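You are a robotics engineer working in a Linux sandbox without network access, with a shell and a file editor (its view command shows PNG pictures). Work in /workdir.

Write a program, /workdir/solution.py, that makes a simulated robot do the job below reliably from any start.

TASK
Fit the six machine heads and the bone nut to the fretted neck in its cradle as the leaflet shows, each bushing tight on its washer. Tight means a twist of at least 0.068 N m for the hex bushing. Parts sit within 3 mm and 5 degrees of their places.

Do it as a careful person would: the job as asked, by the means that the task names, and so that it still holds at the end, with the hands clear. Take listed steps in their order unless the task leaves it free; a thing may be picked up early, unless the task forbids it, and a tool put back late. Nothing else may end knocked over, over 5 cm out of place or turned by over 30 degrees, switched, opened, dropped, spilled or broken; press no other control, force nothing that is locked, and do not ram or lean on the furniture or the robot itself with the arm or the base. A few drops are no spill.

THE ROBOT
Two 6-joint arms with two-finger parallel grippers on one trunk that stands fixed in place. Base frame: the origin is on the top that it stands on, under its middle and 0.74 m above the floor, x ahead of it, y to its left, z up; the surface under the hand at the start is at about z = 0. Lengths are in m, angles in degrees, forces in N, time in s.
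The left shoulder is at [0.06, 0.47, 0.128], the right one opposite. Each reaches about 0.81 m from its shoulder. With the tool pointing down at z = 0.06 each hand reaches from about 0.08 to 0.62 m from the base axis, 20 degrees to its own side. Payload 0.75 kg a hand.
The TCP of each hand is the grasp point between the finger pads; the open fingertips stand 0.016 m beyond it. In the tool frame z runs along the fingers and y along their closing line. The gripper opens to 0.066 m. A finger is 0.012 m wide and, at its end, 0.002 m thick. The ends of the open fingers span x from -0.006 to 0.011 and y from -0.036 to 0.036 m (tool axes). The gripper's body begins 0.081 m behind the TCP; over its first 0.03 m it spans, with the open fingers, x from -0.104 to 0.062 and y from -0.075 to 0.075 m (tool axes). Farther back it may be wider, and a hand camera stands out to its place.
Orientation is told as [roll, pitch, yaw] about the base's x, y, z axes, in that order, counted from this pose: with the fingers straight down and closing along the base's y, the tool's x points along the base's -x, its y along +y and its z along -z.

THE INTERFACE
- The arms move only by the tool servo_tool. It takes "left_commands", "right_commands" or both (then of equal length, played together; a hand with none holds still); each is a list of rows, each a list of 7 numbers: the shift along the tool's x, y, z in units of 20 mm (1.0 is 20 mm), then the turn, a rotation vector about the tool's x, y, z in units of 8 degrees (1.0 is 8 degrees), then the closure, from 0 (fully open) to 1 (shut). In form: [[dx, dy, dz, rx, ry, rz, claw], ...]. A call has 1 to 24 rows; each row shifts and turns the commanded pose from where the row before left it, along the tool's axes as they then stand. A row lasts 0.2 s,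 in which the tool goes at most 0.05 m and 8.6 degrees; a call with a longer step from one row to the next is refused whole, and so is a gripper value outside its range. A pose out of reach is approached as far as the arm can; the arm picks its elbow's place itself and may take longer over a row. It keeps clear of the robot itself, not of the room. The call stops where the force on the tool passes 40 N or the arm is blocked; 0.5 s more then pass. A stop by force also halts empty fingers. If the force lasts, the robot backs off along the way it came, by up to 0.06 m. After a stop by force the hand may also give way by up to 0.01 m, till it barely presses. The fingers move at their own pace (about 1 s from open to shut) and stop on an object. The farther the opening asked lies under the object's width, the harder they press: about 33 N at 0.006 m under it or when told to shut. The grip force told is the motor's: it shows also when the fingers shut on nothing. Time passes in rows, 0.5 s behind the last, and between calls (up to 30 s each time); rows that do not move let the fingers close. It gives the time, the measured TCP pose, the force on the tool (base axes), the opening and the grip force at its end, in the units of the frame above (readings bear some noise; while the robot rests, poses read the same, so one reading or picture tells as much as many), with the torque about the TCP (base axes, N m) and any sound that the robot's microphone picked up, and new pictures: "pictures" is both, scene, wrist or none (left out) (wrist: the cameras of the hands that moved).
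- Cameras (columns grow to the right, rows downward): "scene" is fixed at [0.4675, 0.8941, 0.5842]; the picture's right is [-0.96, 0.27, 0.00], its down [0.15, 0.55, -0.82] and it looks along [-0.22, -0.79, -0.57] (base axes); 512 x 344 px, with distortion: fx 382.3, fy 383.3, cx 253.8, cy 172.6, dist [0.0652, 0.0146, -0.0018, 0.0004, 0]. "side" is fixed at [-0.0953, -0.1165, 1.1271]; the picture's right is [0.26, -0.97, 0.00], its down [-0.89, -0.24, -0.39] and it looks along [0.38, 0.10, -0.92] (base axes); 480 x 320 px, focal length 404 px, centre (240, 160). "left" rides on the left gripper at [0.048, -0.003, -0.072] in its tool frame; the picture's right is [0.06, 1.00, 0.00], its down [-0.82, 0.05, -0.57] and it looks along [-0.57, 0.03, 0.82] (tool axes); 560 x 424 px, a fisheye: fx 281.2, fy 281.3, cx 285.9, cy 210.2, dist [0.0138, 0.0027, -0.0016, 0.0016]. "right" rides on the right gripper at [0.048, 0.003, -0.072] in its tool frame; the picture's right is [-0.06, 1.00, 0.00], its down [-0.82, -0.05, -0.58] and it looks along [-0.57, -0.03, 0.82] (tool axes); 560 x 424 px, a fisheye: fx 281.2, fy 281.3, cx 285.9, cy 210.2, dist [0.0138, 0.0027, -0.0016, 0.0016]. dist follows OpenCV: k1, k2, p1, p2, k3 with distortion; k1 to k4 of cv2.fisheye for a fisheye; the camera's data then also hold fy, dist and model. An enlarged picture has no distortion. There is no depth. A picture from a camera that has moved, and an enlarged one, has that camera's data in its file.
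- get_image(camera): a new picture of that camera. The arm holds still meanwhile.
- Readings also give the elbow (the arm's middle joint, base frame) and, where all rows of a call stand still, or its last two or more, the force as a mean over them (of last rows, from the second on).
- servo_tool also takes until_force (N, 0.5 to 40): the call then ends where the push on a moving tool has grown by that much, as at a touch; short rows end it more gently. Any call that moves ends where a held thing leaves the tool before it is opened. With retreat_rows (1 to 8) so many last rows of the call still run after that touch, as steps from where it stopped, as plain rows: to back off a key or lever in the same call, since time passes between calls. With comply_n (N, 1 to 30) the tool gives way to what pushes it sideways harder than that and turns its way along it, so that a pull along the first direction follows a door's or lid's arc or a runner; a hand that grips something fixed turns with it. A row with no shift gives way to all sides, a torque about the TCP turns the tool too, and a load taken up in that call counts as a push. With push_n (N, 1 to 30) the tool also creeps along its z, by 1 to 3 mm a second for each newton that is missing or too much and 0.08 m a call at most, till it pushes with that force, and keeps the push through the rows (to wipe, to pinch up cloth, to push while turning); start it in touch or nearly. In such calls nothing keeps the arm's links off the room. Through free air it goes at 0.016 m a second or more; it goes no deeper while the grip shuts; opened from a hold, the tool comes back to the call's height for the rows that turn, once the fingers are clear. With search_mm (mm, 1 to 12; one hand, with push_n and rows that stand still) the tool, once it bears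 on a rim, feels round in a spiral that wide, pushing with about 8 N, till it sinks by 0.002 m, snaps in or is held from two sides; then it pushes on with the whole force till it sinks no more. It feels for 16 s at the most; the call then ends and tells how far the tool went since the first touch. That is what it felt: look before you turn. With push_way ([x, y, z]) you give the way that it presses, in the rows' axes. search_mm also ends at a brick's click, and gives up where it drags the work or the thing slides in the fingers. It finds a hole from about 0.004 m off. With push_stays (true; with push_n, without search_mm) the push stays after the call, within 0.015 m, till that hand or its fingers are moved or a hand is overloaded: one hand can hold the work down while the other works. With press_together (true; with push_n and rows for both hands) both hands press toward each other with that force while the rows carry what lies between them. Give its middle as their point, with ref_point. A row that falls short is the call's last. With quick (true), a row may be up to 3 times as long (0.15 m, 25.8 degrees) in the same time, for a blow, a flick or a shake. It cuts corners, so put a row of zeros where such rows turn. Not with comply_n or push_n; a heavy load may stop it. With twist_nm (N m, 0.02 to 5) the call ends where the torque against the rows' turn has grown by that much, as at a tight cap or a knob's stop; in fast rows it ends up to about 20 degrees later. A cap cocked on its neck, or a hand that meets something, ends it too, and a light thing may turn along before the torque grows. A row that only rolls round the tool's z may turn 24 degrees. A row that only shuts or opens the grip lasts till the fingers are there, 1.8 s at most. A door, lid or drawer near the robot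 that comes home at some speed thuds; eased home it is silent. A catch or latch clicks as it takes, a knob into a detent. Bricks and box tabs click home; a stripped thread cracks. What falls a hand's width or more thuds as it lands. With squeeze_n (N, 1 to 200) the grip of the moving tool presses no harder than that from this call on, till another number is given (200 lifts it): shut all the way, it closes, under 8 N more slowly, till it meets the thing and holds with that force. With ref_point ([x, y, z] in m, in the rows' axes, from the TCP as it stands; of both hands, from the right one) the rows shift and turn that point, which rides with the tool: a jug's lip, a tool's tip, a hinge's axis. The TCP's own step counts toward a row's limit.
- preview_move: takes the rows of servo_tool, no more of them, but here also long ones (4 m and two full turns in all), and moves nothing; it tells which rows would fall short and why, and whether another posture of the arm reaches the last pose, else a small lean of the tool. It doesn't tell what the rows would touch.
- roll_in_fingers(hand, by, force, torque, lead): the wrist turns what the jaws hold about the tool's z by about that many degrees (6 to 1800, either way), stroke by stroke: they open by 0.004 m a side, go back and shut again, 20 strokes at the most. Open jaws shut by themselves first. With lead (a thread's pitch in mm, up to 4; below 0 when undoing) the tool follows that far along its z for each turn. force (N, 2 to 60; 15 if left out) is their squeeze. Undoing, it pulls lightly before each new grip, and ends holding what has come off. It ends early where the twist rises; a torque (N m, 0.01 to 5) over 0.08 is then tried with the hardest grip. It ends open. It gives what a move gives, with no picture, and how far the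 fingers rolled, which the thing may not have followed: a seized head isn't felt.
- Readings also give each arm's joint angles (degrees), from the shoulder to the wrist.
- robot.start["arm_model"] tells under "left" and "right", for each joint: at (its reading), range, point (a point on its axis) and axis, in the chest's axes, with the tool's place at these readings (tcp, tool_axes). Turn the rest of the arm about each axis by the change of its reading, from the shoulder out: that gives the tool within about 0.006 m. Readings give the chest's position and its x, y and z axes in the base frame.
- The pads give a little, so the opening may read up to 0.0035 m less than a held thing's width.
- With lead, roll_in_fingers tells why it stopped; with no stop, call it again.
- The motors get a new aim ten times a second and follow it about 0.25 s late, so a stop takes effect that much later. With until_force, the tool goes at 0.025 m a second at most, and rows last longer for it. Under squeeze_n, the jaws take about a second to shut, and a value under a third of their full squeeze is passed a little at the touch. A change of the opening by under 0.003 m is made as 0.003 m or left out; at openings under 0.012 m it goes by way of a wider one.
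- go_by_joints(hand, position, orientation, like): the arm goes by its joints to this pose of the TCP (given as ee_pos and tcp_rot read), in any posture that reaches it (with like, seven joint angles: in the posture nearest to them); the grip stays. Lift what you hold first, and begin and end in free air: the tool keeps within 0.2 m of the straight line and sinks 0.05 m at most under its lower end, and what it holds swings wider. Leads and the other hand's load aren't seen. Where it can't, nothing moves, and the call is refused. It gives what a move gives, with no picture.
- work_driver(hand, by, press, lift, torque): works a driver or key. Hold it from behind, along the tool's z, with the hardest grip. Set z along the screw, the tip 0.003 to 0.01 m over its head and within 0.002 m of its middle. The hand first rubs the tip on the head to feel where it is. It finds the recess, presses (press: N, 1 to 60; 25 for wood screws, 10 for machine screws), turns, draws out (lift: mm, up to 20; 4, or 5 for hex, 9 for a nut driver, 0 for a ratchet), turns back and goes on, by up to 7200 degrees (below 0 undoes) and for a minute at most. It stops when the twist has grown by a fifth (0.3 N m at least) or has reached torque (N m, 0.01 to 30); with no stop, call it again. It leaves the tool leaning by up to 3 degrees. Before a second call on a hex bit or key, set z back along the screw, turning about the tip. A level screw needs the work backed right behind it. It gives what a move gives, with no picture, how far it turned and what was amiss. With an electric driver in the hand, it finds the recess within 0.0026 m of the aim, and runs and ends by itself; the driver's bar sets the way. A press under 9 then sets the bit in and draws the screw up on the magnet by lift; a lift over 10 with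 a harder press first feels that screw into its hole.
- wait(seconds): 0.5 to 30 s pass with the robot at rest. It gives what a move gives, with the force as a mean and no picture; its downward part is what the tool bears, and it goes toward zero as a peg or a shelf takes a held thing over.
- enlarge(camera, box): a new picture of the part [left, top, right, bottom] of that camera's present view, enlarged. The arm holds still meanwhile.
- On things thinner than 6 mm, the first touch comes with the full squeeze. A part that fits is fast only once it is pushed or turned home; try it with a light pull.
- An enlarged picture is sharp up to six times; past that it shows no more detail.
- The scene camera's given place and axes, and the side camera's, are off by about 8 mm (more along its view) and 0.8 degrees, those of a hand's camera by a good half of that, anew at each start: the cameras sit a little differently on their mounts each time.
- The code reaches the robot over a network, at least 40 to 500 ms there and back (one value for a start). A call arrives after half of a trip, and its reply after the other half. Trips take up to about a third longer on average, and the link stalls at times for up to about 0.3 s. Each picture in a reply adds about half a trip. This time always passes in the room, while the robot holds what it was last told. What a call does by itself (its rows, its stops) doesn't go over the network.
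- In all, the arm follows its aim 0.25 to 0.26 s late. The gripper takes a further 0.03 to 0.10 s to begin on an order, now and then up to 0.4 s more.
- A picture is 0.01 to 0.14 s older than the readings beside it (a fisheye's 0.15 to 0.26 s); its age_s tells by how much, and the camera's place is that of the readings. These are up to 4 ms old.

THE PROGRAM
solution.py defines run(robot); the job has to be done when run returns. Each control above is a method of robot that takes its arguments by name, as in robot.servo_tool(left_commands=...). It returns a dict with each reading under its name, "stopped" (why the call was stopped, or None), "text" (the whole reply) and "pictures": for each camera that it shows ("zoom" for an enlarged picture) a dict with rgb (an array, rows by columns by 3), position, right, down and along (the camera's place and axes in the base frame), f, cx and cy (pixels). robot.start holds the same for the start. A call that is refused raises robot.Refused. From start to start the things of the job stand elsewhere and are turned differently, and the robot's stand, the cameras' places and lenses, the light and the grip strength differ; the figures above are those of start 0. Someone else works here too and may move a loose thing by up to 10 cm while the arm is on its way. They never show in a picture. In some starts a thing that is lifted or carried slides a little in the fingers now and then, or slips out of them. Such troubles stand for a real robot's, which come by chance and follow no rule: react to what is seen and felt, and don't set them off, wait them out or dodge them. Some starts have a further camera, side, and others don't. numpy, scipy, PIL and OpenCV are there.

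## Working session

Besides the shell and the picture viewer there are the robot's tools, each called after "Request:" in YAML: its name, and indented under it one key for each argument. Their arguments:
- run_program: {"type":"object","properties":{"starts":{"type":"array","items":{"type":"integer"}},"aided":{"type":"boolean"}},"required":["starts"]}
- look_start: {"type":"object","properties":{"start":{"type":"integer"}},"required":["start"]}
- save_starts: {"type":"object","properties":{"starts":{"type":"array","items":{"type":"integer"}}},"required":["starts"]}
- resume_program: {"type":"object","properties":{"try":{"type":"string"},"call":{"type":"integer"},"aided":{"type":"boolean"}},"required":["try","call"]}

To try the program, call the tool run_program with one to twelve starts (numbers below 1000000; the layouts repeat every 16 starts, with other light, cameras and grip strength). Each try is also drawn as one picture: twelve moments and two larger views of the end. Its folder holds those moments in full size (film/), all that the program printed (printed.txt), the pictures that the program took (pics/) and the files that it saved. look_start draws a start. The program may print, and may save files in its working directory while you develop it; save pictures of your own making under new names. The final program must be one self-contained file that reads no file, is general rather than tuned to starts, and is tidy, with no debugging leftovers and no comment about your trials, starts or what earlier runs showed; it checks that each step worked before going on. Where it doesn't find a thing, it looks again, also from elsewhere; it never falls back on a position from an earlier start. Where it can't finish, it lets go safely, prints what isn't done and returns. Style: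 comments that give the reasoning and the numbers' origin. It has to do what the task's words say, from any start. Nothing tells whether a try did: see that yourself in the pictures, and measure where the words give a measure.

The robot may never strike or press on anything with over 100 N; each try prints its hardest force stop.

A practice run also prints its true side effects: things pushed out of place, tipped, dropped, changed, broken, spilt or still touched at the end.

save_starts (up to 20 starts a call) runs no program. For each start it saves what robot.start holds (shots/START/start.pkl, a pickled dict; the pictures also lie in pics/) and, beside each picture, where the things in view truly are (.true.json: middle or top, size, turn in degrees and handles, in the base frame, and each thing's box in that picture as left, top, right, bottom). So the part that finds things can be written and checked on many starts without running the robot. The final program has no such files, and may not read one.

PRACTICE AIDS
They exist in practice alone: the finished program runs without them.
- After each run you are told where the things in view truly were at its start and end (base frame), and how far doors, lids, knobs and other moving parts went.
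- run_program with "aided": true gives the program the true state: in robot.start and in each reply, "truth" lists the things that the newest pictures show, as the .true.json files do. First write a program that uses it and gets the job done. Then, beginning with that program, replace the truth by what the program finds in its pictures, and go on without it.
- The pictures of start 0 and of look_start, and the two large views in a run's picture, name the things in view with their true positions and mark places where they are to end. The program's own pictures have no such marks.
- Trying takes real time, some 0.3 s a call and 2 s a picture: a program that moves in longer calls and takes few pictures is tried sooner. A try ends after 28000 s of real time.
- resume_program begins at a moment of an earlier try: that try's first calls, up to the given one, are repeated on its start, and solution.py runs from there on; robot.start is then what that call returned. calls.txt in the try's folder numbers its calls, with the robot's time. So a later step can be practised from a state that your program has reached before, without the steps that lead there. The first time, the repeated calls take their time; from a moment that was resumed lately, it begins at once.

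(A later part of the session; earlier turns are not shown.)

```bash
cd /workdir && cat dev/c_arm.py dev/f_find.py dev/h_plan.py
```

```text
# ---------------------------------------------------------------- the arms

OPEN = 66.0  # the gripper's widest opening
ELBOW_LEAD = np.degrees(np.arctan2(60, 300))  # the elbow stands 60 mm ahead of the upper arm's 300 mm line
# The joints' ranges with some degrees to spare. The wrist only bends down, and keeps off its straight, singular pose.
# So does the elbow, whose friction would read as over 40 N there; folded past 152 degrees, it takes the hand into the arm's foot.
LOWEST = np.array([-170.0, -95, 26, -130, 14, -168])
HIGHEST = np.array([170.0, 66, 152, 130, 122, 168])
STALL = 5.5  # friction holds the shoulder back by up to 4 mm more than its slack; beyond this, something is in the way
STILL = np.zeros(6)


class Arm:
    """One arm. Its joints are waist, shoulder, elbow, forearm roll, wrist bend and tool roll, in degrees."""

    def __init__(self, robot, side):
        self.robot, self.side = robot, side
        model = robot.start["arm_model"][side]
        points = 1000 * np.array(model["point"])
        self.shoulder = points[1] + 1000 * np.array(robot.start["chest position"])
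        self.upper, self.fore, self.hand = (np.linalg.norm(a - b) for a, b in (
            (points[3], points[1]), (points[5], points[3]), (1000 * np.array(model["tcp"]), points[5])))
        self.offsets = np.zeros(6)  # true joint angles less the read ones
        self.other = None  # the other arm, which creeps by some mm while this one works
        self.note(robot.start)
        self.lens = View(robot.start["pictures"][side])
        self.eye = inverse(self.read) @ self.lens.told  # the camera in the tool's frame
        self.aim = self.joints.copy()  # where the command is believed to stand
        self.sides = np.zeros(6)  # the way that each joint went last
        self.claw = max(0.0, 1 - self.opening / OPEN)

    def note(self, reply):
        self.reply = reply
        axes = Rotation.from_euler("xyz", reply[self.side + "_tcp_rot"], degrees=True).as_matrix() @ DOWN
        self.read = pose(1000 * np.array(reply[self.side + "_ee_pos"]), axes)
        self.joints = self.angles(self.read)
        self.opening = 1000 * reply[self.side + "_grip_width"]
        self.force = np.array(reply[self.side + "_ft_force"])

    def links(self, joints):
        """The tool's pose, and each joint's axis and a point on it."""
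        waist = turn(Z, joints[0])
        elbow = self.shoulder + self.upper * waist @ turn(Y, joints[1] + ELBOW_LEAD)[:, 2]
        forearm = waist @ turn(Y, joints[1] + joints[2])
        wrist = elbow + self.fore * forearm[:, 2]
        rolled = forearm @ turn(Z, joints[3])
        tool = rolled @ turn(Y, joints[4]) @ turn(Z, joints[5])
        axes = np.array([Z, waist[:, 1], waist[:, 1], forearm[:, 2], rolled[:, 1], tool[:, 2]])
        return pose(wrist + self.hand * tool[:, 2], tool), axes, np.array([self.shoulder] * 2 + [elbow] + [wrist] * 3)

    def forward(self, joints):
        return self.links(joints)[0]

    def rates(self, joints, point):
        """The shift of a point of the hand and the hand's turn (radians) for one degree of each joint."""
        _, axes, points = self.links(joints)
        return np.radians(np.vstack([np.cross(axes, point - points).T, axes.T]))

    def angles(self, tool):
        """The joints for a pose of the tool; beyond its reach the elbow comes out straight, below its range."""
        wrist = tool[:3, 3] - self.hand * tool[:3, 2] - self.shoulder
        waist = heading(wrist)
        bend = np.arccos(np.clip((wrist @ wrist - self.upper ** 2 - self.fore ** 2) / (2 * self.upper * self.fore), -1, 1))
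        upper = np.arctan2(np.hypot(*wrist[:2]), wrist[2]) - np.arctan2(self.fore * np.sin(bend), self.upper + self.fore * np.cos(bend))
        rest = (turn(Z, waist) @ turn(Y, np.degrees(upper + bend))).T @ tool[:3, :3]
        elbow = np.degrees(bend) + ELBOW_LEAD if bend > 0 else 0.0
        return np.array([waist, np.degrees(upper) - ELBOW_LEAD, elbow, heading(rest[:2, 2]),
                         np.degrees(np.arccos(np.clip(rest[2, 2], -1, 1))), heading([-rest[2, 0], rest[2, 1]])])

    def slack(self, joints):
        """How many degrees friction makes each joint trail its command (measured); the shoulder's grows with its load."""
        reach = np.linalg.norm((self.forward(joints)[:3, 3] - self.shoulder)[:2])
        return np.array([0.15, np.interp(reach, (200, 380), (0.5, 0.8)), 0.43, 0.24, 0.29, 0.12])

    @property
    def tool(self):
        return self.forward(self.joints + self.offsets)

    def joints_for(self, tool):
        return self.angles(tool) - self.offsets

    def reaches(self, tool):
        joints = self.joints_for(tool)
        return bool(np.all((joints >= LOWEST) & (joints <= HIGHEST)))

    def drawn_in(self, tool):
        """The pose itself or, where the arm cannot stretch that far, the nearest one toward the shoulder."""
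        inward = unit((self.shoulder - tool[:3, 3]) * [1, 1, 0])
        for distance in range(0, 200, 2):
            if np.all((self.joints_for(shifted(tool, inward * distance)) - [LOWEST, HIGHEST])[[0, 1, 1], [2, 1, 4]] * [-1, 1, 1] < 1):
                return shifted(tool, inward * distance)
        return tool

    def call(self, rows, **options):
        """Plays rows of six numbers with the present claw, and tells why they stopped, if they did."""
        commands = {self.side + "_commands": [[*map(float, row), self.claw] for row in rows]}
        try:
            self.note(self.robot.servo_tool(**commands, **options))
            self.other.note(self.reply)
            stop = self.reply["stopped"]
        except self.robot.Refused as refusal:
            stop = "refused: %s" % refusal
        if stop or "push_n" in options:
            self.aim, self.sides = self.joints.copy(), np.zeros(6)
        return stop

    def send(self, path, rest=0, **options):
        """Leads the command through a list of joint angles, a row each, and then rests for some rows."""
        frames = [self.forward(joints) for joints in [self.aim, *path]]
        steps = [inverse(a) @ b for a, b in zip(frames, frames[1:])]
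        rows = [np.r_[step[:3, 3] / 20, np.degrees(turn_vector(step[:3, :3])) / 8] for step in steps] + [STILL] * rest
        for first in range(0, len(rows), 24):
            stop = self.call(rows[first:first + 24], **options)
            if stop:
                return stop
        self.aim = np.array([self.aim, *path][-1])
        return None

    def follow(self, tools, step=45.0, **options):
        """Moves the joints through poses of the tool in rows of step mm at most, leading each joint by its slack."""
        before, last, path, aim = self.joints, self.joints, [], self.aim
        for goal in (self.joints_for(self.drawn_in(tool)) for tool in tools):
            self.sides = np.where(np.abs(goal - last) > 0.15, np.sign(goal - last), self.sides)
            lead = goal + self.slack(goal) * self.sides
            count = 1
            while True:
                part = np.linspace(aim, lead, count + 1)
                frames = [self.forward(joints) for joints in part]
                excess = max(np.max(np.divide(gap(a, b), (step, 8.3))) for a, b in zip(frames, frames[1:]))
                if excess <= 1:
                    break
                count = max(count + 1, int(count * excess))
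            path += list(part[1:])
            last, aim = goal, lead
        stop = self.send(path, **options)
        if not stop:
            # Rows are relative, so errors in the belief would add up; but a joint that ran trails by just its slack.
            slack = self.slack(self.joints)
            lead = np.clip(self.aim - self.joints, -slack - 0.2, slack + 0.2)  # and no joint by much more
            self.aim = self.joints + np.where(np.abs(self.joints - before) > 2, slack * self.sides, lead)
        return stop

    def steer(self, point, goal, wide):
        """The turns of the first three joints that take a point of the hand to a goal, and the shoulder's mm a degree.

        The waist and the elbow are left alone where the shoulder would swing the point past the goal within wide mm.
        """
        here = apply(self.tool, point)
        rates = self.rates(self.joints + self.offsets, here)[:3, :3]
        lever, change = np.linalg.norm(rates[:, 1]), np.linalg.solve(rates, goal - here)
        change[np.abs(change) * np.linalg.norm(np.cross(rates.T, rates[:, 1] / lever), axis=1) <= wide] = 0
        change[1] = (goal - here - rates @ change) @ rates[:, 1] / lever ** 2
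        return change, lever

    def nudge(self, change):
        """Turns the first three joints a little.

        A joint that is left at the edge of its slack slips on by chance, so all but the shoulder end in the middle of it.
        """
        change, slack = np.r_[np.clip(change, -2, 2), 0, 0, 0], 0.8 * self.slack(self.joints)
        rest = np.array([0, np.sign(change[1]) or self.sides[1], 0, 0, 0, 0])
        sides = np.where(change, np.sign(change), rest)
        lead, self.sides = self.aim + change + slack * (sides - self.sides), rest
        return self.send([lead] if np.all(sides == rest) else [lead, lead, lead + slack * (rest - sides)])

    def settle(self, point, goal, wide, high, over=0.0, tries=8):
        """Brings a point of the hand within wide and high mm of the goal, or of the place over mm before it on the
        shoulder's arc. Each try lands about 0.5 mm off, by chance. It gives up where something bars the way down."""
        lead = 0.0
        for attempt in range(tries):
            ease, height = 1 + 0.08 * attempt, apply(self.tool, point)[2]
            change, lever = self.steer(point, goal, wide * ease)
            change[1] -= over / lever
            change[1] *= abs(change[1]) * lever > high * ease
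            if not change.any() or lead > STALL:
                return None
            stop = self.nudge(0.8 * change)
            if stop:
                return stop
            lead = max(0.0, lead + 0.8 * change[1] * lever - height + apply(self.tool, point)[2]) * (change[1] >= 0)

    def roll(self, degrees, **options):
        """Turns the last joint alone, clockwise as the hand sees it; such a row may turn 24 degrees."""
        count = 1 + int(abs(degrees) / 24)
        self.aim[5] += degrees
        return self.call([[0, 0, 0, 0, 0, degrees / count / 8]] * count, **options)

    def twist(self):
        """The torque in N m with which the hand turns something clockwise."""
        return -np.dot(self.reply[self.side + "_ft_torque"], self.read[:3, 2])

    def ease_off(self):
        """Leaves the shoulder in the middle of its slack; from the edge it may slip on by 3 mm at any time."""
        lead, self.sides = self.aim - 0.8 * self.slack(self.joints) * self.sides * [0, 1, 0, 0, 0, 0], self.sides * [1, 0, 1, 1, 1, 1]
        return self.send([lead])

    def ease_down(self):
        """Takes up the shoulder's slack, so that the hand is ready to go down."""
        return self.nudge([0, 0.01, 0])

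    def push(self, force, drag=(0, 0, 0)):
        """Presses straight down for a moment, and then drags what it presses on by a shift."""
        rows = [STILL] * 4 + [np.r_[np.dot(drag, self.tool[:3, :3]) / 20 / 4, 0, 0, 0]] * 4 * bool(np.any(drag))
        stop = self.ease_down() if self.sides[1] < 0 else None  # else the shoulder creeps on upward, and the push slides sideways
        return stop or self.call(rows, push_n=force, push_way=(-self.tool[2, :3]).tolist())

    def over(self, tool, point, height):
        """The pose with a point of the hand that much higher and the wrist's joints the same."""
        joints, goal = self.angles(tool), apply(tool, point) + Z * height
        for _ in range(3):
            here = apply(self.forward(joints), point)
            joints[:3] += np.linalg.solve(self.rates(joints, here)[:3, :3], goal - here)
        return self.forward(joints)

    def set_opening(self, width, squeeze=200):
        self.claw = float(np.clip(1 - width / OPEN, 0, 1))
        self.call([STILL], squeeze_n=squeeze)

    def screens(self):
        """The fingers, as far as they stand in the camera's way."""
        return [solid.moved(self.tool) for solid in finger_solids(self.opening, 85)]

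    def look(self, point=None, radius=None):
        """The whole picture of this hand's camera, or an enlarged one of the ball about a point."""
        self.lens.frame = self.tool @ self.eye
        if point is None:
            return View(self.robot.get_image(camera=self.side)["pictures"][self.side], self.lens.frame)
        half = np.clip(radius / np.linalg.norm(point - self.lens.frame[:3, 3]) * self.lens.focal[0], 30, 150)
        middle = np.clip(self.lens.project(point), half, self.lens.size - half)
        box = [int(corner) for corner in np.r_[middle - half, middle + half]]
        return View(self.robot.enlarge(camera=self.side, box=box)["pictures"]["zoom"], self.lens.frame)

    def viewpoint(self, point, distance, yaw, lean=0.0, off=15.0):
        """The tool's pose in which the camera sees the point from that far, off degrees ahead of the fingers' way."""
        axes = tool_axes(yaw, lean)
        return pose(point - axes @ (distance * turn(Y, -off)[:, 2] + self.eye[:3, 3]), axes)


# ---------------------------------------------------------------- finding things on the table

CELL = 2.0
CORNER = np.array([-120.0, -680.0])
GRID = np.stack(np.meshgrid(np.arange(CORNER[0], 880, CELL), np.arange(CORNER[1], 720, CELL)), axis=-1)

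# Hues are brightness, warmth and greenness in log colours, counted from the bare table; these are as the cameras show them.
HUE_MIX = np.array([[1 / 3, 1, -0.5], [1 / 3, 0, 1], [1 / 3, -1, -0.5]], np.float32)
BARE, MAPLE, ROSEWOOD, WALNUT = (0, 0, 0), (0.33, 0.3, 0.04), (-0.55, 0.44, -0.1), (-0.3, 0.53, -0.03)
GREEN, STEEL = (-0.25, -0.19, 0.26), (0.3, 0.1, 0)

# The large things as seen from above: outlines and their hues, painted in this order.
PAINTS = {
    "nest": [(oblong(62, 100, 0, 0), BARE), (oblong(52, 93, 0, 0, (0, -7)), MAPLE), (oblong(39, 66, 0, 0), GREEN)],
    "neck": [(oblong(48, 125, 0, 0, (0, -30)), BARE), (ends_of(HEADSTOCK, 0), MAPLE), (oblong(21, 33, 0, 0, (0, -122)), ROSEWOOD)],
    "strip": [(oblong(50, 117, 0, 0), BARE), (oblong(38, 105, 0, 0), WALNUT)] + [(circle(7, 0, peg), STEEL) for peg in PEGS],
}


def on_table(places, height):
    return np.concatenate([places, np.full(places.shape[:-1] + (1,), float(height))], axis=-1)


def hues(view):
    """A whole picture's hues, and where it shows something other than the black robot."""
    tones = view.tones(0.7) @ HUE_MIX
    pixels = view.project(on_table(GRID[280:600:4, 90:400:4], 0).reshape(-1, 3))  # x 60 to 680, y -120 to 520
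    seen = sample(tones, pixels[view.holds(pixels)][None])[0]
    seen = seen[seen[:, 0] > np.percentile(seen[:, 0], 90) - 0.9]
    apart = (seen[:, None] - seen[None, ::20]) * [0.4, 1, 1]
    alike = np.linalg.norm(apart, axis=2) < 0.1
    tones = tones - np.median(seen[alike[:, np.argmax(alike.sum(0))]], axis=0)  # the commonest tone is the table's
< truncated lines 273-338 >
...rgmax(line[:, 2] - MARK_HEIGHT < ground.under(line) + 0.5)]
            distance = np.linalg.norm(point - view.frame[:3, 3])
            area = count * (distance / view.focal[0]) ** 2
            if least < area < most and distance < 480 and view.holds(pixel, 12):
                ring = view.project(circle(16 if colour == "white" else 11, point[2], point))[None]
                likely = sample(bare, ring).mean() > 0.55 or near is not None and np.linalg.norm((point - near)[:2]) < 120
                if likely and sample(clear.astype(np.float32), ring).min() > 0.5:
                    found.append((area, colour, point))
    return [spot[1:] for spot in sorted(found, key=lambda spot: -spot[0])]


class Grip:
    """A way to take a part: hold is the tool's pose in the part's frame, with the spot bite mm up the middle of the pads."""

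    def __init__(self, spot, closing, approach, bite, width, cost):
        axes = np.array([np.cross(closing, approach), closing, approach]).T
        self.hold = pose(spot - axes @ [PAD, 0, TIP - bite], axes)
        self.spot, self.bite, self.gape, self.cost = np.array(spot, float), bite, width + 8, cost
        self.eased = self.hold  # the hold for standing the part up, of which it may do the last bit by itself

    def taking(self, frame):
        return frame @ self.hold

    def letting_go(self, stop):
        return stop @ (self.eased if stop[2, 2] > 0.99 else self.hold)


def rests_on(faces, balance, margin):
    """The poses of a convex body on those faces that lie under its centre of mass with a margin, the lowest first."""
    rests = {}
    for *normal, offset in faces:
        height = -(np.dot(normal, balance) + offset)
        level = Rotation.align_vectors([-Z], [normal])[0].as_matrix()
        foot = circle(margin * height, 0.001 - height, sides=8) @ level + balance
        if (foot @ faces[:, :3].T + faces[:, 3]).max() < 0:
            rests.setdefault((round(height, 1), round(normal[2], 1)), pose([0, 0, -offset], level))  # like faces count once
    return [rests[key] for key in sorted(rests)]


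class Kind:
    """A kind of small part. Its marks are the points that show as spots of its colour."""

    def __init__(self, name, count, shape, colour, marks, balance, grips):
        self.name, self.count, self.shape, self.colour, self.marks = name, count, shape, colour, marks
        self.fitting, self.grips = grips, list(grips)  # it is only fitted in the grips given here; more are added to move it
        self.radius = np.linalg.norm(shape.corners() - marks[0], axis=1).max()
        hull = ConvexHull(np.vstack([shape.corners()] + [ring for s in shape.solids for ring in (s.low, s.high)]))
        self.hull = hull.points[hull.vertices]
        # It is only put down in a firm rest, but may be found in any; the centre of mass is only estimated.
        self.rests, self.any_rests = rests_on(hull.equations, balance, 0.13), rests_on(hull.equations, balance, 0.03)


def around(step):
    return [turn(Z, angle)[:, 0] for angle in range(0, 360, step)]


def low_grips(rest, spot, closing, width, cost):
    """Leaning grips on a part in one of its rests, each raised till the fingertips' lower corner clears the table by 1.3 mm."""
    for lean in (0, 20, 30, 37, 42, 47, 52, -20, -30, -37, -42, -47, -52):
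        point = apply(rest, spot)
        point[2] = max(point[2], 1.3 + 5 * abs(np.sin(np.radians(lean))) + 3 * np.cos(np.radians(lean)))
        yield Grip(apply(inverse(rest), point), closing @ rest[:3, :3], turn(closing, lean) @ -Z @ rest[:3, :3], 3, width, cost + abs(lean) / 60)


def post_grips(*leans):
    """A head is taken by its post, which leaves the housing free for the pocket; it tips easily, so the fingers come wide open."""
    return [Grip((0, 0, 27), closing, turn(closing, lean) @ -Z, 8, 18, abs(lean) / 30 + 0.5 * max(0, -closing[1]))
            for closing in around(15) for lean in leans]


def righting_grips(rest, side):
    """Grips on the post of a head that has fallen over; it tips back onto its foot from 50 degrees, so it is let go at up to 30."""
    for grip in low_grips(rest, (0, 0, 20), side * unit(np.cross(Z, rest[:3, 2])), 18, 2):
        tilt = np.clip(np.degrees(np.arccos(-grip.hold[2, 2])) - 35, 0, 30)
        grip.eased = pose(Z * tilt / 6, turn(np.cross(grip.hold[:3, 2], -Z), tilt)) @ grip.hold
        if grip.hold[2, 2] < 0.4:
            yield grip


HEAD = Kind("machine head", 6, head_shape(), "white", [(30, -4, 7), (0, 0, 10)], (6, -0.8, 7.8), post_grips(0, -15, 15, -30))
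HEAD.grips += post_grips(30, -42, 42, -52, 52, -70, 70, -90, 90)  # these reach farther, but hide the housing from the camera
HEAD.any_rests.append(pose(Z * 8.3, turn(X, 56)))  # it can also balance on a chamfer of its housing and the edge of its button
HEAD.grips += [grip for rest in HEAD.any_rests[1:] for side in (-1, 1) for grip in righting_grips(rest, side)]
# A bushing is taken by its hex, as deep as the table lets the fingertips go.
BUSHING = Kind("bushing", 6, bushing_shape(), "brass", [(0, 0, -1)], (0, 0, -0.4), [
    Grip((0, 0, 2.25), closing, turn(closing, lean) @ -Z, bite, 11, (3 - bite) / 2 + (lean < 0))
    for closing in around(30) for lean in (0, 20, 35, 42, 50, 70, 85, 100, 115, 135, 180, -20, -35, -42, -50, -70, -85, -100, -115, -135)
    for bite in (3, 2, 1)])
# Where it lies too far out for that, it is first brought closer in a grip from end to end or askew.
BUSHING.grips += [grip for closing in around(10) for along in [abs(closing @ BUSHING.rests[0][:3, 2])] if along > 0.15
                  for grip in low_grips(BUSHING.rests[0], (0, 0, 0.5 - 2 * along), closing, 13.5, 2.5 + 4 * along * (1 - along))]
# One that stands on its hex is laid down by its thread.
BUSHING.grips += [Grip((0, 0, -6.3), closing, turn(closing, lean) @ Z, 3, 11, 3) for closing in around(30) for lean in (-54, -46, 46, 54)]
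# The nut is taken by its faces, above the 4 mm that sink into the slot; one that has fallen over is turned up by its ends.
NUT = Kind("nut", 1, nut_shape(), "white", [(0, 0, 7)], (0, 0, 4.9), [
    Grip((0, 0, 8.5), side * Y, turn(Y, lean) @ -Z, 2.3 - abs(lean) / 12, 5, abs(lean) / 20) for side in (-1, 1) for lean in range(-30, 31, 10)])
NUT.grips += [grip for rest in NUT.rests for angle, width in ((0, 42), (90, 10), (180, 42), (270, 10))
              for grip in low_grips(rest, (0, 0, 5), turn(Z, angle) @ rest[:3, 0], width, 2)]
# A washer is taken by its rim; a touch tips it off its peg, so the fingers come wide open.
# Off its peg there is no room under it, so the fingertips stop over it and feel their way down.
FEELING = -2
WASHER = Kind("washer", 6, washer_shape(), "steel", [(0, 0, 1)], (0, 0, 0.7), [
    Grip((0, 0, 0.5), closing, turn(closing, lean) @ -Z, *way) for closing in around(15)
    for lean, *way in [(lean, 2.5, 21, abs(lean) / 15) for lean in (0, -12, 12, -24, 24)] + [(lean, FEELING, 15, 6) for lean in (0, 180)]])
# One that lies upside down on a peg is taken aslant to be turned over; at 49 degrees the gripper's motor nears the table.
ASLANT = [Grip((0, 0, 1), closing, turn(closing, lean) @ Z, 2.5, 15, (49 - lean) / 5) for closing in around(15) for lean in (48, 45, 42)]
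UPSIDE_DOWN = pose(Z * 1.5, turn(X, 180))
RESTING = (4, 4, 2, 1.5, 1.5, 8)  # how far the guess of a resting part's pose may be off


def identify(view, kind, mark, point, screens):
    """The best fit of a part that rests on a level surface with a mark at a point, or on the line of sight to that."""
    pixel, guesses = view.project(point), []
    for rest in kind.any_rests:
        tries = []
        for yaw in np.arange(0, 360, 8):
            frame = pose(Z * (point[2] - MARK_HEIGHT), turn(Z, yaw)) @ rest
            level = apply(frame, mark)[2]
            frame = shifted(frame, view.on_level(pixel, level) - apply(frame, mark))
            trace = Trace(view, kind.shape, frame, screens)
            if len(trace.points) > 15:
                shift, score = trace.best_shift(3.5 * trace.scale, 5)
                tries.append((score * len(trace.points) ** 0.3, shifted(frame, view.on_level(pixel + shift, level) - view.on_level(pixel, level))))
        guesses += [frame for _, frame in sorted(tries, key=lambda one: -one[0])[:3]]
    fits = [fit([view], kind.shape, frame, RESTING, [screens], reach=2) for frame in guesses]
    return max(fits, key=lambda found: found.support, default=Fit(pose()))


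# ---------------------------------------------------------------- choosing grips and ways

HOVER = 25.0  # the hand stops this far over its goal to look
DROP = 4.0  # a part may be let go this far over the table
DETOUR = 2.5  # the cost of putting a part down to take it anew; a pose at the end of a joint's range costs 2
PARKED = {"left": pose((330, 470, 230), tool_axes(0)), "right": pose((330, -470, 230), tool_axes(0))}


class Planner:
    """Rates poses of the hands among the things of the bench, leaving out those that are being handled."""

    def __init__(self, bench, arms, without=()):
        self.arms = arms
        solids = ROBOT_SOLIDS + bench.solids(without)
        self.tight, self.wide = Relief(solids, 2.0), Relief(solids, 7.0)

    def cost(self, arm, tool, opening, hover=HOVER, lean=56.5):
        """0 for an easy pose, more near the joints' ends and near things, infinite for one that cannot be had."""
        if tool[2, 2] > -np.cos(np.radians(lean)) or abs(tool[2, 1]) > 0.36:  # the hand may lean by 21 degrees toward a finger
            return np.inf
        joints = arm.joints_for(tool)
        spare = np.minimum(joints - LOWEST, HIGHEST - joints)
        points = apply(tool, hand_points(round(opening)))
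        if spare.min() < 0 or self.tight.room(points) < 0.8 or not arm.reaches(shifted(tool, Z * hover)):
            return np.inf
        strain = 2 * np.sum(np.maximum(1 - spare / [10, 10, 30, 50, 25, 25], 0))
        return strain + (self.wide.room(points) < 0.8) + 4 * abs(tool[2, 1]) + 0.5 * (arm.side == "right")

    def costs(self, kind, frame, wanted=None, tool=Grip.taking):
        """The cost of each arm with each grip on a part in this pose; where wanted is given, only of those finite in it."""
        costs = np.zeros((2, len(kind.grips))) if wanted is None else np.where(np.isfinite(wanted), 0, np.inf)
        for arm, k in np.argwhere(costs == 0):
            costs[arm, k] = self.cost(self.arms[arm], tool(kind.grips[k], frame), kind.grips[k].gape) + kind.grips[k].cost / 2
        return costs

    def free_places(self):
        """Bare places with room to put a part down and take it anew: the roomiest for either arm, and one between them."""
        room = cv2.distanceTransform((self.tight.heights == 0).astype(np.uint8), cv2.DIST_L2, 3) * CELL
        places = []
        for middle in ((330, 330), (250, 200), (170, -100)):
            score = np.minimum(room, 75) - 0.2 * np.linalg.norm(GRID - middle, axis=2)
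            places.append(on_table(GRID[np.unravel_index(np.argmax(score), score.shape)], 0))
        return places

    def stops(self, kind):
        return [pose(place, turn(Z, yaw)) @ rest for place in self.free_places() for rest in kind.rests for yaw in range(0, 360, 30)]

    def rest(self, arm, kind, grip):
        """A pose on the table in which the arm can let go of a part."""
        cost, stop = min(((self.cost(arm, shifted(grip.letting_go(stop), Z * DROP), grip.gape), stop) for stop in self.stops(kind)), key=lambda pair: pair[0])
        if not np.isfinite(cost):
            raise Failed("there is no place to put a %s down" % kind.name)
        return stop

    def move(self, part, goals):
        """The arm and the grip for a part's next move, and a free place on its way unless it can go straight to a goal; or None."""
        kind, here = part.kind, self.costs(part.kind, part.grounded())
        for arm, tried in part.setbacks:
            here[self.arms.index(arm)] += [DETOUR * (gap(grip.hold, tried.hold)[1] < 25) for grip in kind.grips]
        unfit = np.array([[0 if grip in kind.fitting else np.inf for grip in kind.grips]] * 2)
        totals, stops = [here + np.min([self.costs(kind, goal, here + unfit) for goal in goals], axis=0)], [None]
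        if totals[0].min() > 4:
            stops += self.stops(kind)
            down = np.array([self.costs(kind, shifted(stop, Z * DROP), tool=Grip.letting_go) for stop in stops[1:]])
            up = np.array([self.costs(kind, stop, wanted) for stop, wanted in zip(stops[1:], down)])
            onward = np.min([self.costs(kind, goal, unfit) for goal in goals], axis=0)  # for a part in each arm and grip
            for _ in range(3):  # a part that has fallen over may need that many stops
                by_stop = down + DETOUR + (up + onward).min((1, 2), keepdims=True)
                onward = np.minimum(onward, by_stop.min(0))
            totals += list(here + by_stop)
        if not np.isfinite(np.min(totals)):
            return None
        stop, arm, grip = np.unravel_index(np.argmin(totals), np.shape(totals))
        note("plan", kind.name, part.frame[:3, 3], "cost", np.min(totals), "via" if stop else "direct", self.arms[arm].side, "grip", grip)
        return self.arms[arm], kind.grips[grip], stops[stop]

    def way(self, arm, goal, points):
        """Poses that take the hand, given by its points, up, across over all things, and down to the goal."""
        def raised(tool, level):
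            return arm.drawn_in(shifted(tool, Z * max(0, level - apply(tool, points)[:, 2].min())))

        def free(tools, relief):
            joints = [arm.angles(tool) for tool in tools]
            path = np.vstack([np.linspace(a, b, 2 + int(np.abs(a - b).max() / 1.5)) for a, b in zip(joints, joints[1:])])
            return all(relief.room(apply(arm.forward(q), points)) > 10 for q in path)

        if gap(arm.tool, goal)[0] < 60 and free([arm.tool, goal], self.wide):
            return [goal]
        middle = arm.shoulder * [1, 0.5, 0] + [270, 0, 0]
        for relief, level in itertools.product((self.wide, self.tight), (55, 75, 95, 130, 180)):
            first, last = raised(arm.tool, level), raised(shifted(goal, Z * 10), level)
            via = pose(middle + Z * (level + 60), tool_axes(0))
            # Beside the mast the hand has to step out toward the open table before it can turn.
            out, back = (arm.drawn_in(shifted(end, 50 * (unit(end[:3, 3]) + unit(middle - end[:3, 3])) * [1, 1, 0])) for end in (first, last))
            for detour in ([], [via], [out, back], [out, via, back]):
                if free([first, *detour, last], relief):
                    return [first, first, *detour, last, goal]  # a row's pause keeps the lagging arm from cutting the corner
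        if free([out, via, back], self.tight):  # an end may lie just within the margin of something tall
            return [first, first, out, via, back, last, goal]
        raise Mishap("there is no free way for the %s hand" % arm.side)
```

```bash
cd /workdir && cat dev/a_base.py dev/b_vision.py | cut -c1-220
```

```text
import copy
import functools
import itertools

import cv2
import numpy as np
from scipy.optimize import least_squares
from scipy.spatial import ConvexHull
from scipy.spatial.transform import Rotation

# Lengths are in mm and poses are 4 x 4 matrices throughout; only the calls to the robot use metres.
X, Y, Z = np.eye(3)
DOWN = np.diag([-1.0, 1.0, -1.0])  # the tool's axes at roll = pitch = yaw = 0


class Failed(Exception):
    """A step that cannot be done."""


class Mishap(Exception):
    """An attempt that went wrong; the step can be tried again."""


def unit(v):
    return np.asarray(v, float) / np.linalg.norm(v)


def turn(axis, degrees=None):
    """Rotation matrix about an axis, or from a rotation vector in radians."""
    vector = np.asarray(axis, float) if degrees is None else unit(axis) * np.radians(degrees)
    return cv2.Rodrigues(vector)[0]


def turn_vector(rotation):
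    return Rotation.from_matrix(rotation).as_rotvec()


def pose(place=(0, 0, 0), rotation=np.eye(3)):
    result = np.eye(4)
    result[:3, :3], result[:3, 3] = rotation, place
    return result


def inverse(frame):
    return pose(-frame[:3, :3].T @ frame[:3, 3], frame[:3, :3].T)


def apply(frame, points):
    return np.asarray(points, float) @ frame[:3, :3].T + frame[:3, 3]


def shifted(frame, shift):
    return pose(frame[:3, 3] + shift, frame[:3, :3])


def square_up(rotation):
    u, _, v = np.linalg.svd(rotation)
    return u @ v


def between(a, b, part):
    swing = turn_vector(b[:3, :3] @ a[:3, :3].T)
    return pose(a[:3, 3] + part * (b[:3, 3] - a[:3, 3]), turn(swing * part) @ a[:3, :3])


def gap(a, b):
    """Distance and angle (degrees) between two poses."""
    return np.linalg.norm(a[:3, 3] - b[:3, 3]), np.degrees(np.linalg.norm(turn_vector(a[:3, :3] @ b[:3, :3].T)))


def heading(vector):
    return np.degrees(np.arctan2(vector[1], vector[0]))


def wrap(degrees, period=360.0):
    return (degrees + period / 2) % period - period / 2


def tool_axes(yaw, lean=0.0):
    """Fingers down, the camera looking toward the heading yaw; a positive lean swings the fingertips that way."""
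    return turn(Z, yaw) @ turn(Y, -lean) @ DOWN


# ---------------------------------------------------------------- pictures and shapes

class View:
    """One picture with its lens, and the camera's pose in the frame that the caller works in."""

    def __init__(self, picture, frame=None):
        self.rgb = np.asarray(picture["rgb"])
        self.told = pose(1000 * np.asarray(picture["position"]),
                         square_up(np.array([picture["right"], picture["down"], picture["along"]]).T))
        self.frame = self.told if frame is None else frame
        self.focal = np.array([picture["f"], picture.get("fy", picture["f"])])
        self.centre = np.array([picture["cx"], picture["cy"]])
        self.fisheye = picture.get("model") == "fisheye"
        self.dist = np.asarray(picture.get("dist", np.zeros(4)), float)
        self.size = np.array(self.rgb.shape[1::-1])
        self.blurred, self.sloped = {}, {}

    def pixels(self, local):
        """Pixels of points given in the camera's own axes."""
        local = np.asarray(local, float)
        if self.fisheye:
            side = np.hypot(local[..., 0], local[..., 1]) + 1e-9
            angle = np.arctan2(side, local[..., 2])
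            flat = local[..., :2] * (angle * np.polyval(np.r_[self.dist[::-1], 1], angle ** 2) / side)[..., None]
        else:
            flat = local[..., :2] / np.maximum(local[..., 2:], 1e-3)
        return flat * self.focal + self.centre

    def project(self, points):
        return self.pixels(apply(inverse(self.frame), points))

    def rays(self, pixels):
        flat = (np.asarray(pixels, float) - self.centre) / self.focal
        if self.fisheye:
            bent = np.linalg.norm(flat, axis=-1, keepdims=True) + 1e-9
            angle = bent
            for _ in range(4):
                angle = bent / np.polyval(np.r_[self.dist[::-1], 1], angle ** 2)
            local = np.concatenate([flat / bent * np.sin(angle), np.cos(angle)], axis=-1)
        else:
            local = np.concatenate([flat, np.ones_like(flat[..., :1])], axis=-1)
        return local / np.linalg.norm(local, axis=-1, keepdims=True) @ self.frame[:3, :3].T

    def on_level(self, pixels, height):
        rays, eye = self.rays(pixels), self.frame[:3, 3]
        return eye + rays * (height - eye[2]) / np.minimum(rays[..., 2:], -1e-3)

    def holds(self, pixels, margin=0):
        return np.all((pixels >= margin) & (pixels <= self.size - 1 - margin), axis=-1)

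    def tones(self, blur):
        """Log colours: an edge then has the same step under any exposure."""
        if blur not in self.blurred:
            self.blurred[blur] = cv2.GaussianBlur(np.log(self.rgb.astype(np.float32) + 25), (0, 0), blur)
        return self.blurred[blur]

    def slopes(self, blur):
        """The tones' slopes to the right and downward, scaled to the height of the step that makes them."""
        if blur not in self.sloped:
            self.sloped[blur] = [cv2.Sobel(self.tones(blur), cv2.CV_32F, dx, 1 - dx, scale=1.8 * np.hypot(blur, 1) / 8)
                                 for dx in (1, 0)]
        return self.sloped[blur]


def sample(image, pixels):
    pixels = np.asarray(pixels, np.float32)
    flat = pixels.reshape(pixels.shape[0], -1, 2)
    values = cv2.remap(image, flat[..., 0], flat[..., 1], cv2.INTER_LINEAR, borderMode=cv2.BORDER_REPLICATE)
    return values.reshape(pixels.shape[:-1] + image.shape[2:])


def circle(radius, height, at=(0, 0), sides=32):
    angle = np.arange(sides) * 2 * np.pi / sides
    return np.c_[at[0] + radius * np.cos(angle), at[1] + radius * np.sin(angle), np.full(sides, float(height))]


def oblong(half_x, half_y, radius, height, at=(0, 0)):
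    """Outline of a rectangle with rounded corners."""
    steps = np.linspace(0, np.pi / 2, 6) if radius else np.zeros(1)
    corners = [np.c_[sx * (half_x - radius) + radius * np.cos(steps + k * np.pi / 2),
                     sy * (half_y - radius) + radius * np.sin(steps + k * np.pi / 2)]
               for k, (sx, sy) in enumerate([(1, 1), (-1, 1), (-1, -1), (1, -1)])]
    outline = np.vstack(corners) + at
    return np.c_[outline, np.full(len(outline), float(height))]


class Solid:
    """The convex body between two outlines with equally many corners."""

    def __init__(self, low, high):
        self.low, self.high = np.asarray(low, float), np.asarray(high, float)
        self.middle = (self.low.mean(0) + self.high.mean(0)) / 2
        ahead = np.roll(self.low + self.high, -1, 0) - (self.low + self.high)
        normals = [np.cross(ahead, self.high - self.low)]
        normals += [np.cross(ring - ring.mean(0), np.roll(ring, -1, 0) - ring.mean(0)).sum(0)[None]
                    for ring in (self.low, self.high)]
        self.normals = np.vstack(normals)
        self.normals /= np.linalg.norm(self.normals, axis=1, keepdims=True)
        anchors = np.vstack([self.low, self.low[:1], self.high[:1]])
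        self.normals *= np.sign(np.sum((anchors - self.middle) * self.normals, axis=1))[:, None]
        self.limits = np.sum(anchors * self.normals, axis=1)

    def moved(self, frame):
        return Solid(apply(frame, self.low), apply(frame, self.high))

    def shrunk(self, by):
        smaller = copy.copy(self)
        smaller.limits = self.limits - by
        return smaller

    def hides(self, points, eye, grow=-0.03):
        """Which of the lines of sight from the points to the eye pass through the body."""
        room = self.limits + grow - points @ self.normals.T
        rate = (eye - points) @ self.normals.T
        reach = room / np.where(np.abs(rate) < 1e-9, 1e-9, rate)
        enter = np.where(rate <= -1e-9, reach, 0).max(1)
        leave = np.where(rate > -1e-9, reach, 1).min(1)
        return enter < leave

    def clearance(self, points):
        """A lower bound of the points' distance from the body, below 0 inside it."""
        return (points @ self.normals.T - self.limits).max(-1)

    def upright_edges(self, eye):
        """The edges between the outlines that show: sharp ones and those on the silhouette."""
        sides, facing = self.normals[:-2], self.normals[:-2] @ eye > self.limits[:-2]
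        sharp = np.sum(sides * np.roll(sides, 1, 0), axis=1) < np.cos(np.radians(28))
        chosen = sharp | (facing != np.roll(facing, 1))
        return np.stack([self.low[chosen], self.high[chosen]], axis=1)


def segments(line, closed=True):
    line = np.asarray(line, float)
    pairs = np.stack([line, np.roll(line, -1, 0)], axis=1)
    return pairs if closed else pairs[:-1]


class Shape:
    """What a part shows of itself: solids, which also hide what is behind them, and lines on their surface.

    Blocks only hide. A line may have a facing: it then shows only to an eye on that side.
    """

    def __init__(self, solids=(), lines=(), facings=(), blocks=()):
        self.solids, self.lines, self.facings, self.blocks = list(solids), list(lines), list(facings), list(blocks)

    def draw(self, pairs, facing=(0, 0, 0)):
        pairs = np.asarray(pairs, float).reshape(-1, 2, 3)
        self.lines.append(pairs)
        self.facings.append(np.broadcast_to(np.asarray(facing, float), (len(pairs), 3)))
        return self

    def stack(self, outlines, drawn=None):
        """Adds the solids between successive outlines; drawn tells which outlines are edges (all, if left out)."""
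        self.solids += [Solid(a, b) for a, b in zip(outlines, outlines[1:])]
        for k in range(len(outlines)) if drawn is None else drawn:
            self.draw(segments(outlines[k]))
        return self

    def hollow(self, outlines, skip=None):
        """Adds the outlines of a recess, from the rim down: each shows where the wall above it faces the eye."""
        for k, ring in enumerate(outlines):
            pairs = segments(ring)
            facing = np.zeros((len(pairs), 3))
            if k:
                facing = np.cross(pairs[:, 1] - pairs[:, 0], ring - outlines[k - 1])
                facing *= np.sign(np.sum(facing[:, :2] * (ring.mean(0) - pairs.mean(1))[:, :2], axis=1))[:, None]
            keep = np.ones(len(pairs), bool) if skip is None else ~skip(pairs)
            self.draw(pairs[keep], facing[keep])
        return self

    def moved(self, frame):
        return Shape([s.moved(frame) for s in self.solids], [apply(frame, line) for line in self.lines],
                     [facing @ frame[:3, :3].T for facing in self.facings], [s.moved(frame) for s in self.blocks])

    def __add__(self, other):
        return Shape(self.solids + other.solids, self.lines + other.lines, self.facings + other.facings,
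                     self.blocks + other.blocks)

    def bodies(self):
        return self.solids + self.blocks

    def corners(self):
        return np.vstack([line.reshape(-1, 3) for line in self.lines])

    def edges(self, eye, step):
        """Points about step apart on the edges that the eye sees, and the edges' directions there."""
        pairs = np.vstack(self.lines)
        pairs = pairs[np.sum(np.vstack(self.facings) * (eye - pairs[:, 0]), axis=1) >= 0]
        pairs = np.vstack([pairs] + [solid.upright_edges(eye) for solid in self.solids])
        along = pairs[:, 1] - pairs[:, 0]
        length = np.linalg.norm(along, axis=1) + 1e-9
        ends = np.cumsum(length)
        marks = np.arange(step / 2, length.sum(), step)
        index = np.searchsorted(ends, marks)
        points = pairs[index, 1] - along[index] * ((ends[index] - marks) / length[index])[:, None]
        seen = np.ones(len(points), bool)
        for solid in self.bodies():
            seen[seen] = ~solid.hides(points[seen], eye)
        return points[seen], (along / length[:, None])[index[seen]]


# ---------------------------------------------------------------- fitting a shape's edges to pictures

EDGE_STEP = 0.035  # the least step in log colour that counts as an edge; the grain makes about 0.01


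class Trace:
    """The visible edge points of a shape in one view, and the edges of the picture found across them."""

    def __init__(self, view, shape, frame, screens, spacing=7.0):
        self.view = view
        eye = view.frame[:3, 3]
        local_eye = apply(inverse(frame), eye)
        self.scale = view.focal[0] / np.linalg.norm(local_eye - shape.corners().mean(0))  # pixels a mm
        points, along = shape.edges(local_eye, spacing / self.scale)
        world = apply(frame, points)
        keep = view.holds(view.project(world), 4) & (apply(inverse(view.frame), world)[:, 2] > 20)
        for solid in screens:
            keep[keep] = ~solid.hides(world[keep], eye, grow=0.4)
        points, along, world = points[keep], along[keep], world[keep]
        self.pixels = view.project(world)
        tangent = view.project(apply(frame, points + 0.05 * along)) - self.pixels
        length = np.linalg.norm(tangent, axis=1)
        keep = length > 0.01 * self.scale  # an edge seen end on tells nothing
        self.points, self.pixels = points[keep], self.pixels[keep]
        self.tangent = tangent[keep] / length[keep, None]
        self.normal = self.tangent[:, ::-1] * [1, -1]

    def search(self, reach):
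        """Keeps the offsets and strengths of the four best edges within reach pixels across each point."""
        stride = max(0.5, reach / 16)
        blur = float(np.clip(round(stride * 2) / 2, 1.0, 3.0))
        offsets = np.arange(-18, 19) * stride
        spots = (self.pixels[:, None, None] + offsets[None, :, None, None] * self.normal[:, None, None]
                 + np.array([-2.5, 0, 2.5])[None, None, :, None] * self.tangent[:, None, None])
        profile = sample(self.view.tones(blur), spots).mean(2)
        slope = np.linalg.norm(profile[:, 2:] - profile[:, :-2], axis=2) / (2 * stride) * 1.8 * np.hypot(blur, 1)
        before, here, after = slope[:, :-2], slope[:, 1:-1], slope[:, 2:]
        peak = np.where((here >= before) & (here > after), here, 0)
        place = offsets[2:-2] + stride * np.clip((after - before) / (4 * here - 2 * before - 2 * after + 1e-9), -1, 1)
        best = np.argsort(-np.minimum(peak, 0.25) * np.exp(-(place / reach) ** 2) - 0.01 * peak, axis=1)[:, :4]
        self.offsets, self.strength = np.take_along_axis(place, best, 1), np.take_along_axis(peak, best, 1)

    def misses(self, frame, width):
        """Each point's distance in pixels from the edges within about width of it, and how much that counts.

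        Chamfers make parallel edges, so all near ones pull at first; as width shrinks, the nearest is left.
        """
        moved = np.sum((self.view.project(apply(frame, self.points)) - self.pixels) * self.normal, axis=1)
        miss = moved[:, None] - self.offsets
        pull = np.clip((self.strength - 0.5 * EDGE_STEP) / (4 * EDGE_STEP), 0, 1) * np.exp(-0.5 * (miss / width) ** 2)
        total = pull.sum(1) + 1e-9
        return np.sum(pull * miss, axis=1) / total, total / (total + 0.25)

    def rates(self, frame, pivot):
        """How the points' distances change with a shift of the part and a turn about the pivot."""
        world = apply(frame, self.points)
        here = self.view.project(world)
        shift = np.stack([np.sum((self.view.project(world + 0.01 * axis) - here) * self.normal, axis=1) / 0.01
                          for axis in (X, Y, Z)], axis=1)
        return np.c_[shift, np.cross(world - pivot, shift)]

    def best_shift(self, reach, steps=22):
        """The shift in the picture, up to reach pixels, that lays most points on edges, and their share."""
        stride = max(1.5, reach / steps)
        line = np.arange(-reach, reach + stride / 2, stride)
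        shifts = np.stack(np.meshgrid(line, line), axis=-1).reshape(-1, 2)
        some = slice(None, None, max(1, len(self.pixels) // 160))
        spots = self.pixels[some, None] + shifts[None]
        across = [sample(slope, spots) for slope in self.view.slopes(float(np.clip(round(stride), 1.0, 4.0)))]
        normal, tangent = self.normal[some, None], self.tangent[some, None]
        square = np.linalg.norm(across[0] * normal[..., :1] + across[1] * normal[..., 1:], axis=2)
        askew = np.linalg.norm(across[0] * tangent[..., :1] + across[1] * tangent[..., 1:], axis=2)
        score = (np.tanh(np.maximum(square - askew, 0) / (3 * EDGE_STEP)) * self.view.holds(spots)).mean(0)
        best = np.argmax(score * (1 - 0.15 * np.sum(shifts ** 2, axis=1) / reach ** 2))
        return shifts[best], score[best]


class Fit:
    """A pose, and the share of the shape's edge points that lie on edges of the pictures there."""

    def __init__(self, frame, share=0.0, count=0):
        self.frame, self.share, self.count = frame, share, count
        self.support = count * (share - 0.6)  # by chance up to 0.6 of them do; this ranks poses that show more edges or fewer


def fit(views, shape, guess, slack, screens=None, hunt=0.0, reach=1.5, start=None):
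    """The pose of a shape that lays its edges on those of the pictures.

    slack: how far the guess may be off, as three mm and three degrees along the work axes.
    screens: for each view, the solids that may hide the shape. hunt, reach: mm of the coarse and the fine search.
    """
    screens = screens or [[] for _ in views]
    middle = shape.corners().mean(0)
    firmness = np.diag(1 / np.r_[slack[:3], np.radians(slack[3:])] ** 2)
    frame = guess if start is None else start
    if hunt:
        trace = Trace(views[0], shape, frame, screens[0])
        if len(trace.points) < 12:
            return Fit(frame)
        shift, _ = trace.best_shift(hunt * trace.scale)
        eye, spot = views[0].frame[:3, 3], trace.pixels.mean(0)
        frame = shifted(frame, (views[0].rays(spot + shift) - views[0].rays(spot))
                        * np.linalg.norm(apply(frame, trace.points.mean(0)) - eye))
    for stage in (1.0, 0.6, 0.35, 0.2, 0.1, 0.0):
        traces = [Trace(view, shape, frame, screen) for view, screen in zip(views, screens)]
        traces = [trace for trace in traces if len(trace.points) >= 6]
        if not traces:
            return Fit(frame)
        widths = [max(1.1, 0.6 * stage * reach * trace.scale) for trace in traces]
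        for trace, width in zip(traces, widths):
            trace.search(max(6.0, 3 * width))
        for _ in range(5):
            pivot = apply(frame, middle)
            off = np.r_[pivot - apply(guess, middle), turn_vector(frame[:3, :3] @ guess[:3, :3].T)]
            matrix, pull, near = firmness.copy(), firmness @ off, []
            for trace, width in zip(traces, widths):
                miss, weight = trace.misses(frame, width)
                near.append(weight / 0.8)
                # Neighbouring points err together, so each counts as if it were 1.4 widths unsure.
                weight = weight / (1.4 * width) ** 2
                rates = trace.rates(frame, pivot)
                matrix += rates.T @ (rates * weight[:, None])
                pull += rates.T @ (miss * weight)
            step = -1.3 * np.linalg.solve(matrix, pull)
            swing = turn(step[3:])
            frame = pose(pivot + step[:3] + swing @ (frame[:3, 3] - pivot), swing @ frame[:3, :3])
    near = np.concatenate(near)
    return Fit(frame, near.mean(), len(near))


def best_fit(view, shape, guess, slack, screens, hunt, others=(), enough=0.85):
    """The fit from a guess or, unless its share is enough, a clearly better one from another search or another guess."""
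    found = fit([view], shape, guess, slack, [screens])
    if found.share < enough:
        fits = [fit([view], shape, guess, slack, [screens], reach=0.4)]
        fits += [fit([view], shape, frame, slack, [screens], hunt=hunt) for frame in (guess, *others)]
        best = max(fits, key=lambda one: one.support)
        return best if best.support > found.support + 0.04 * found.count else found
    return found
```

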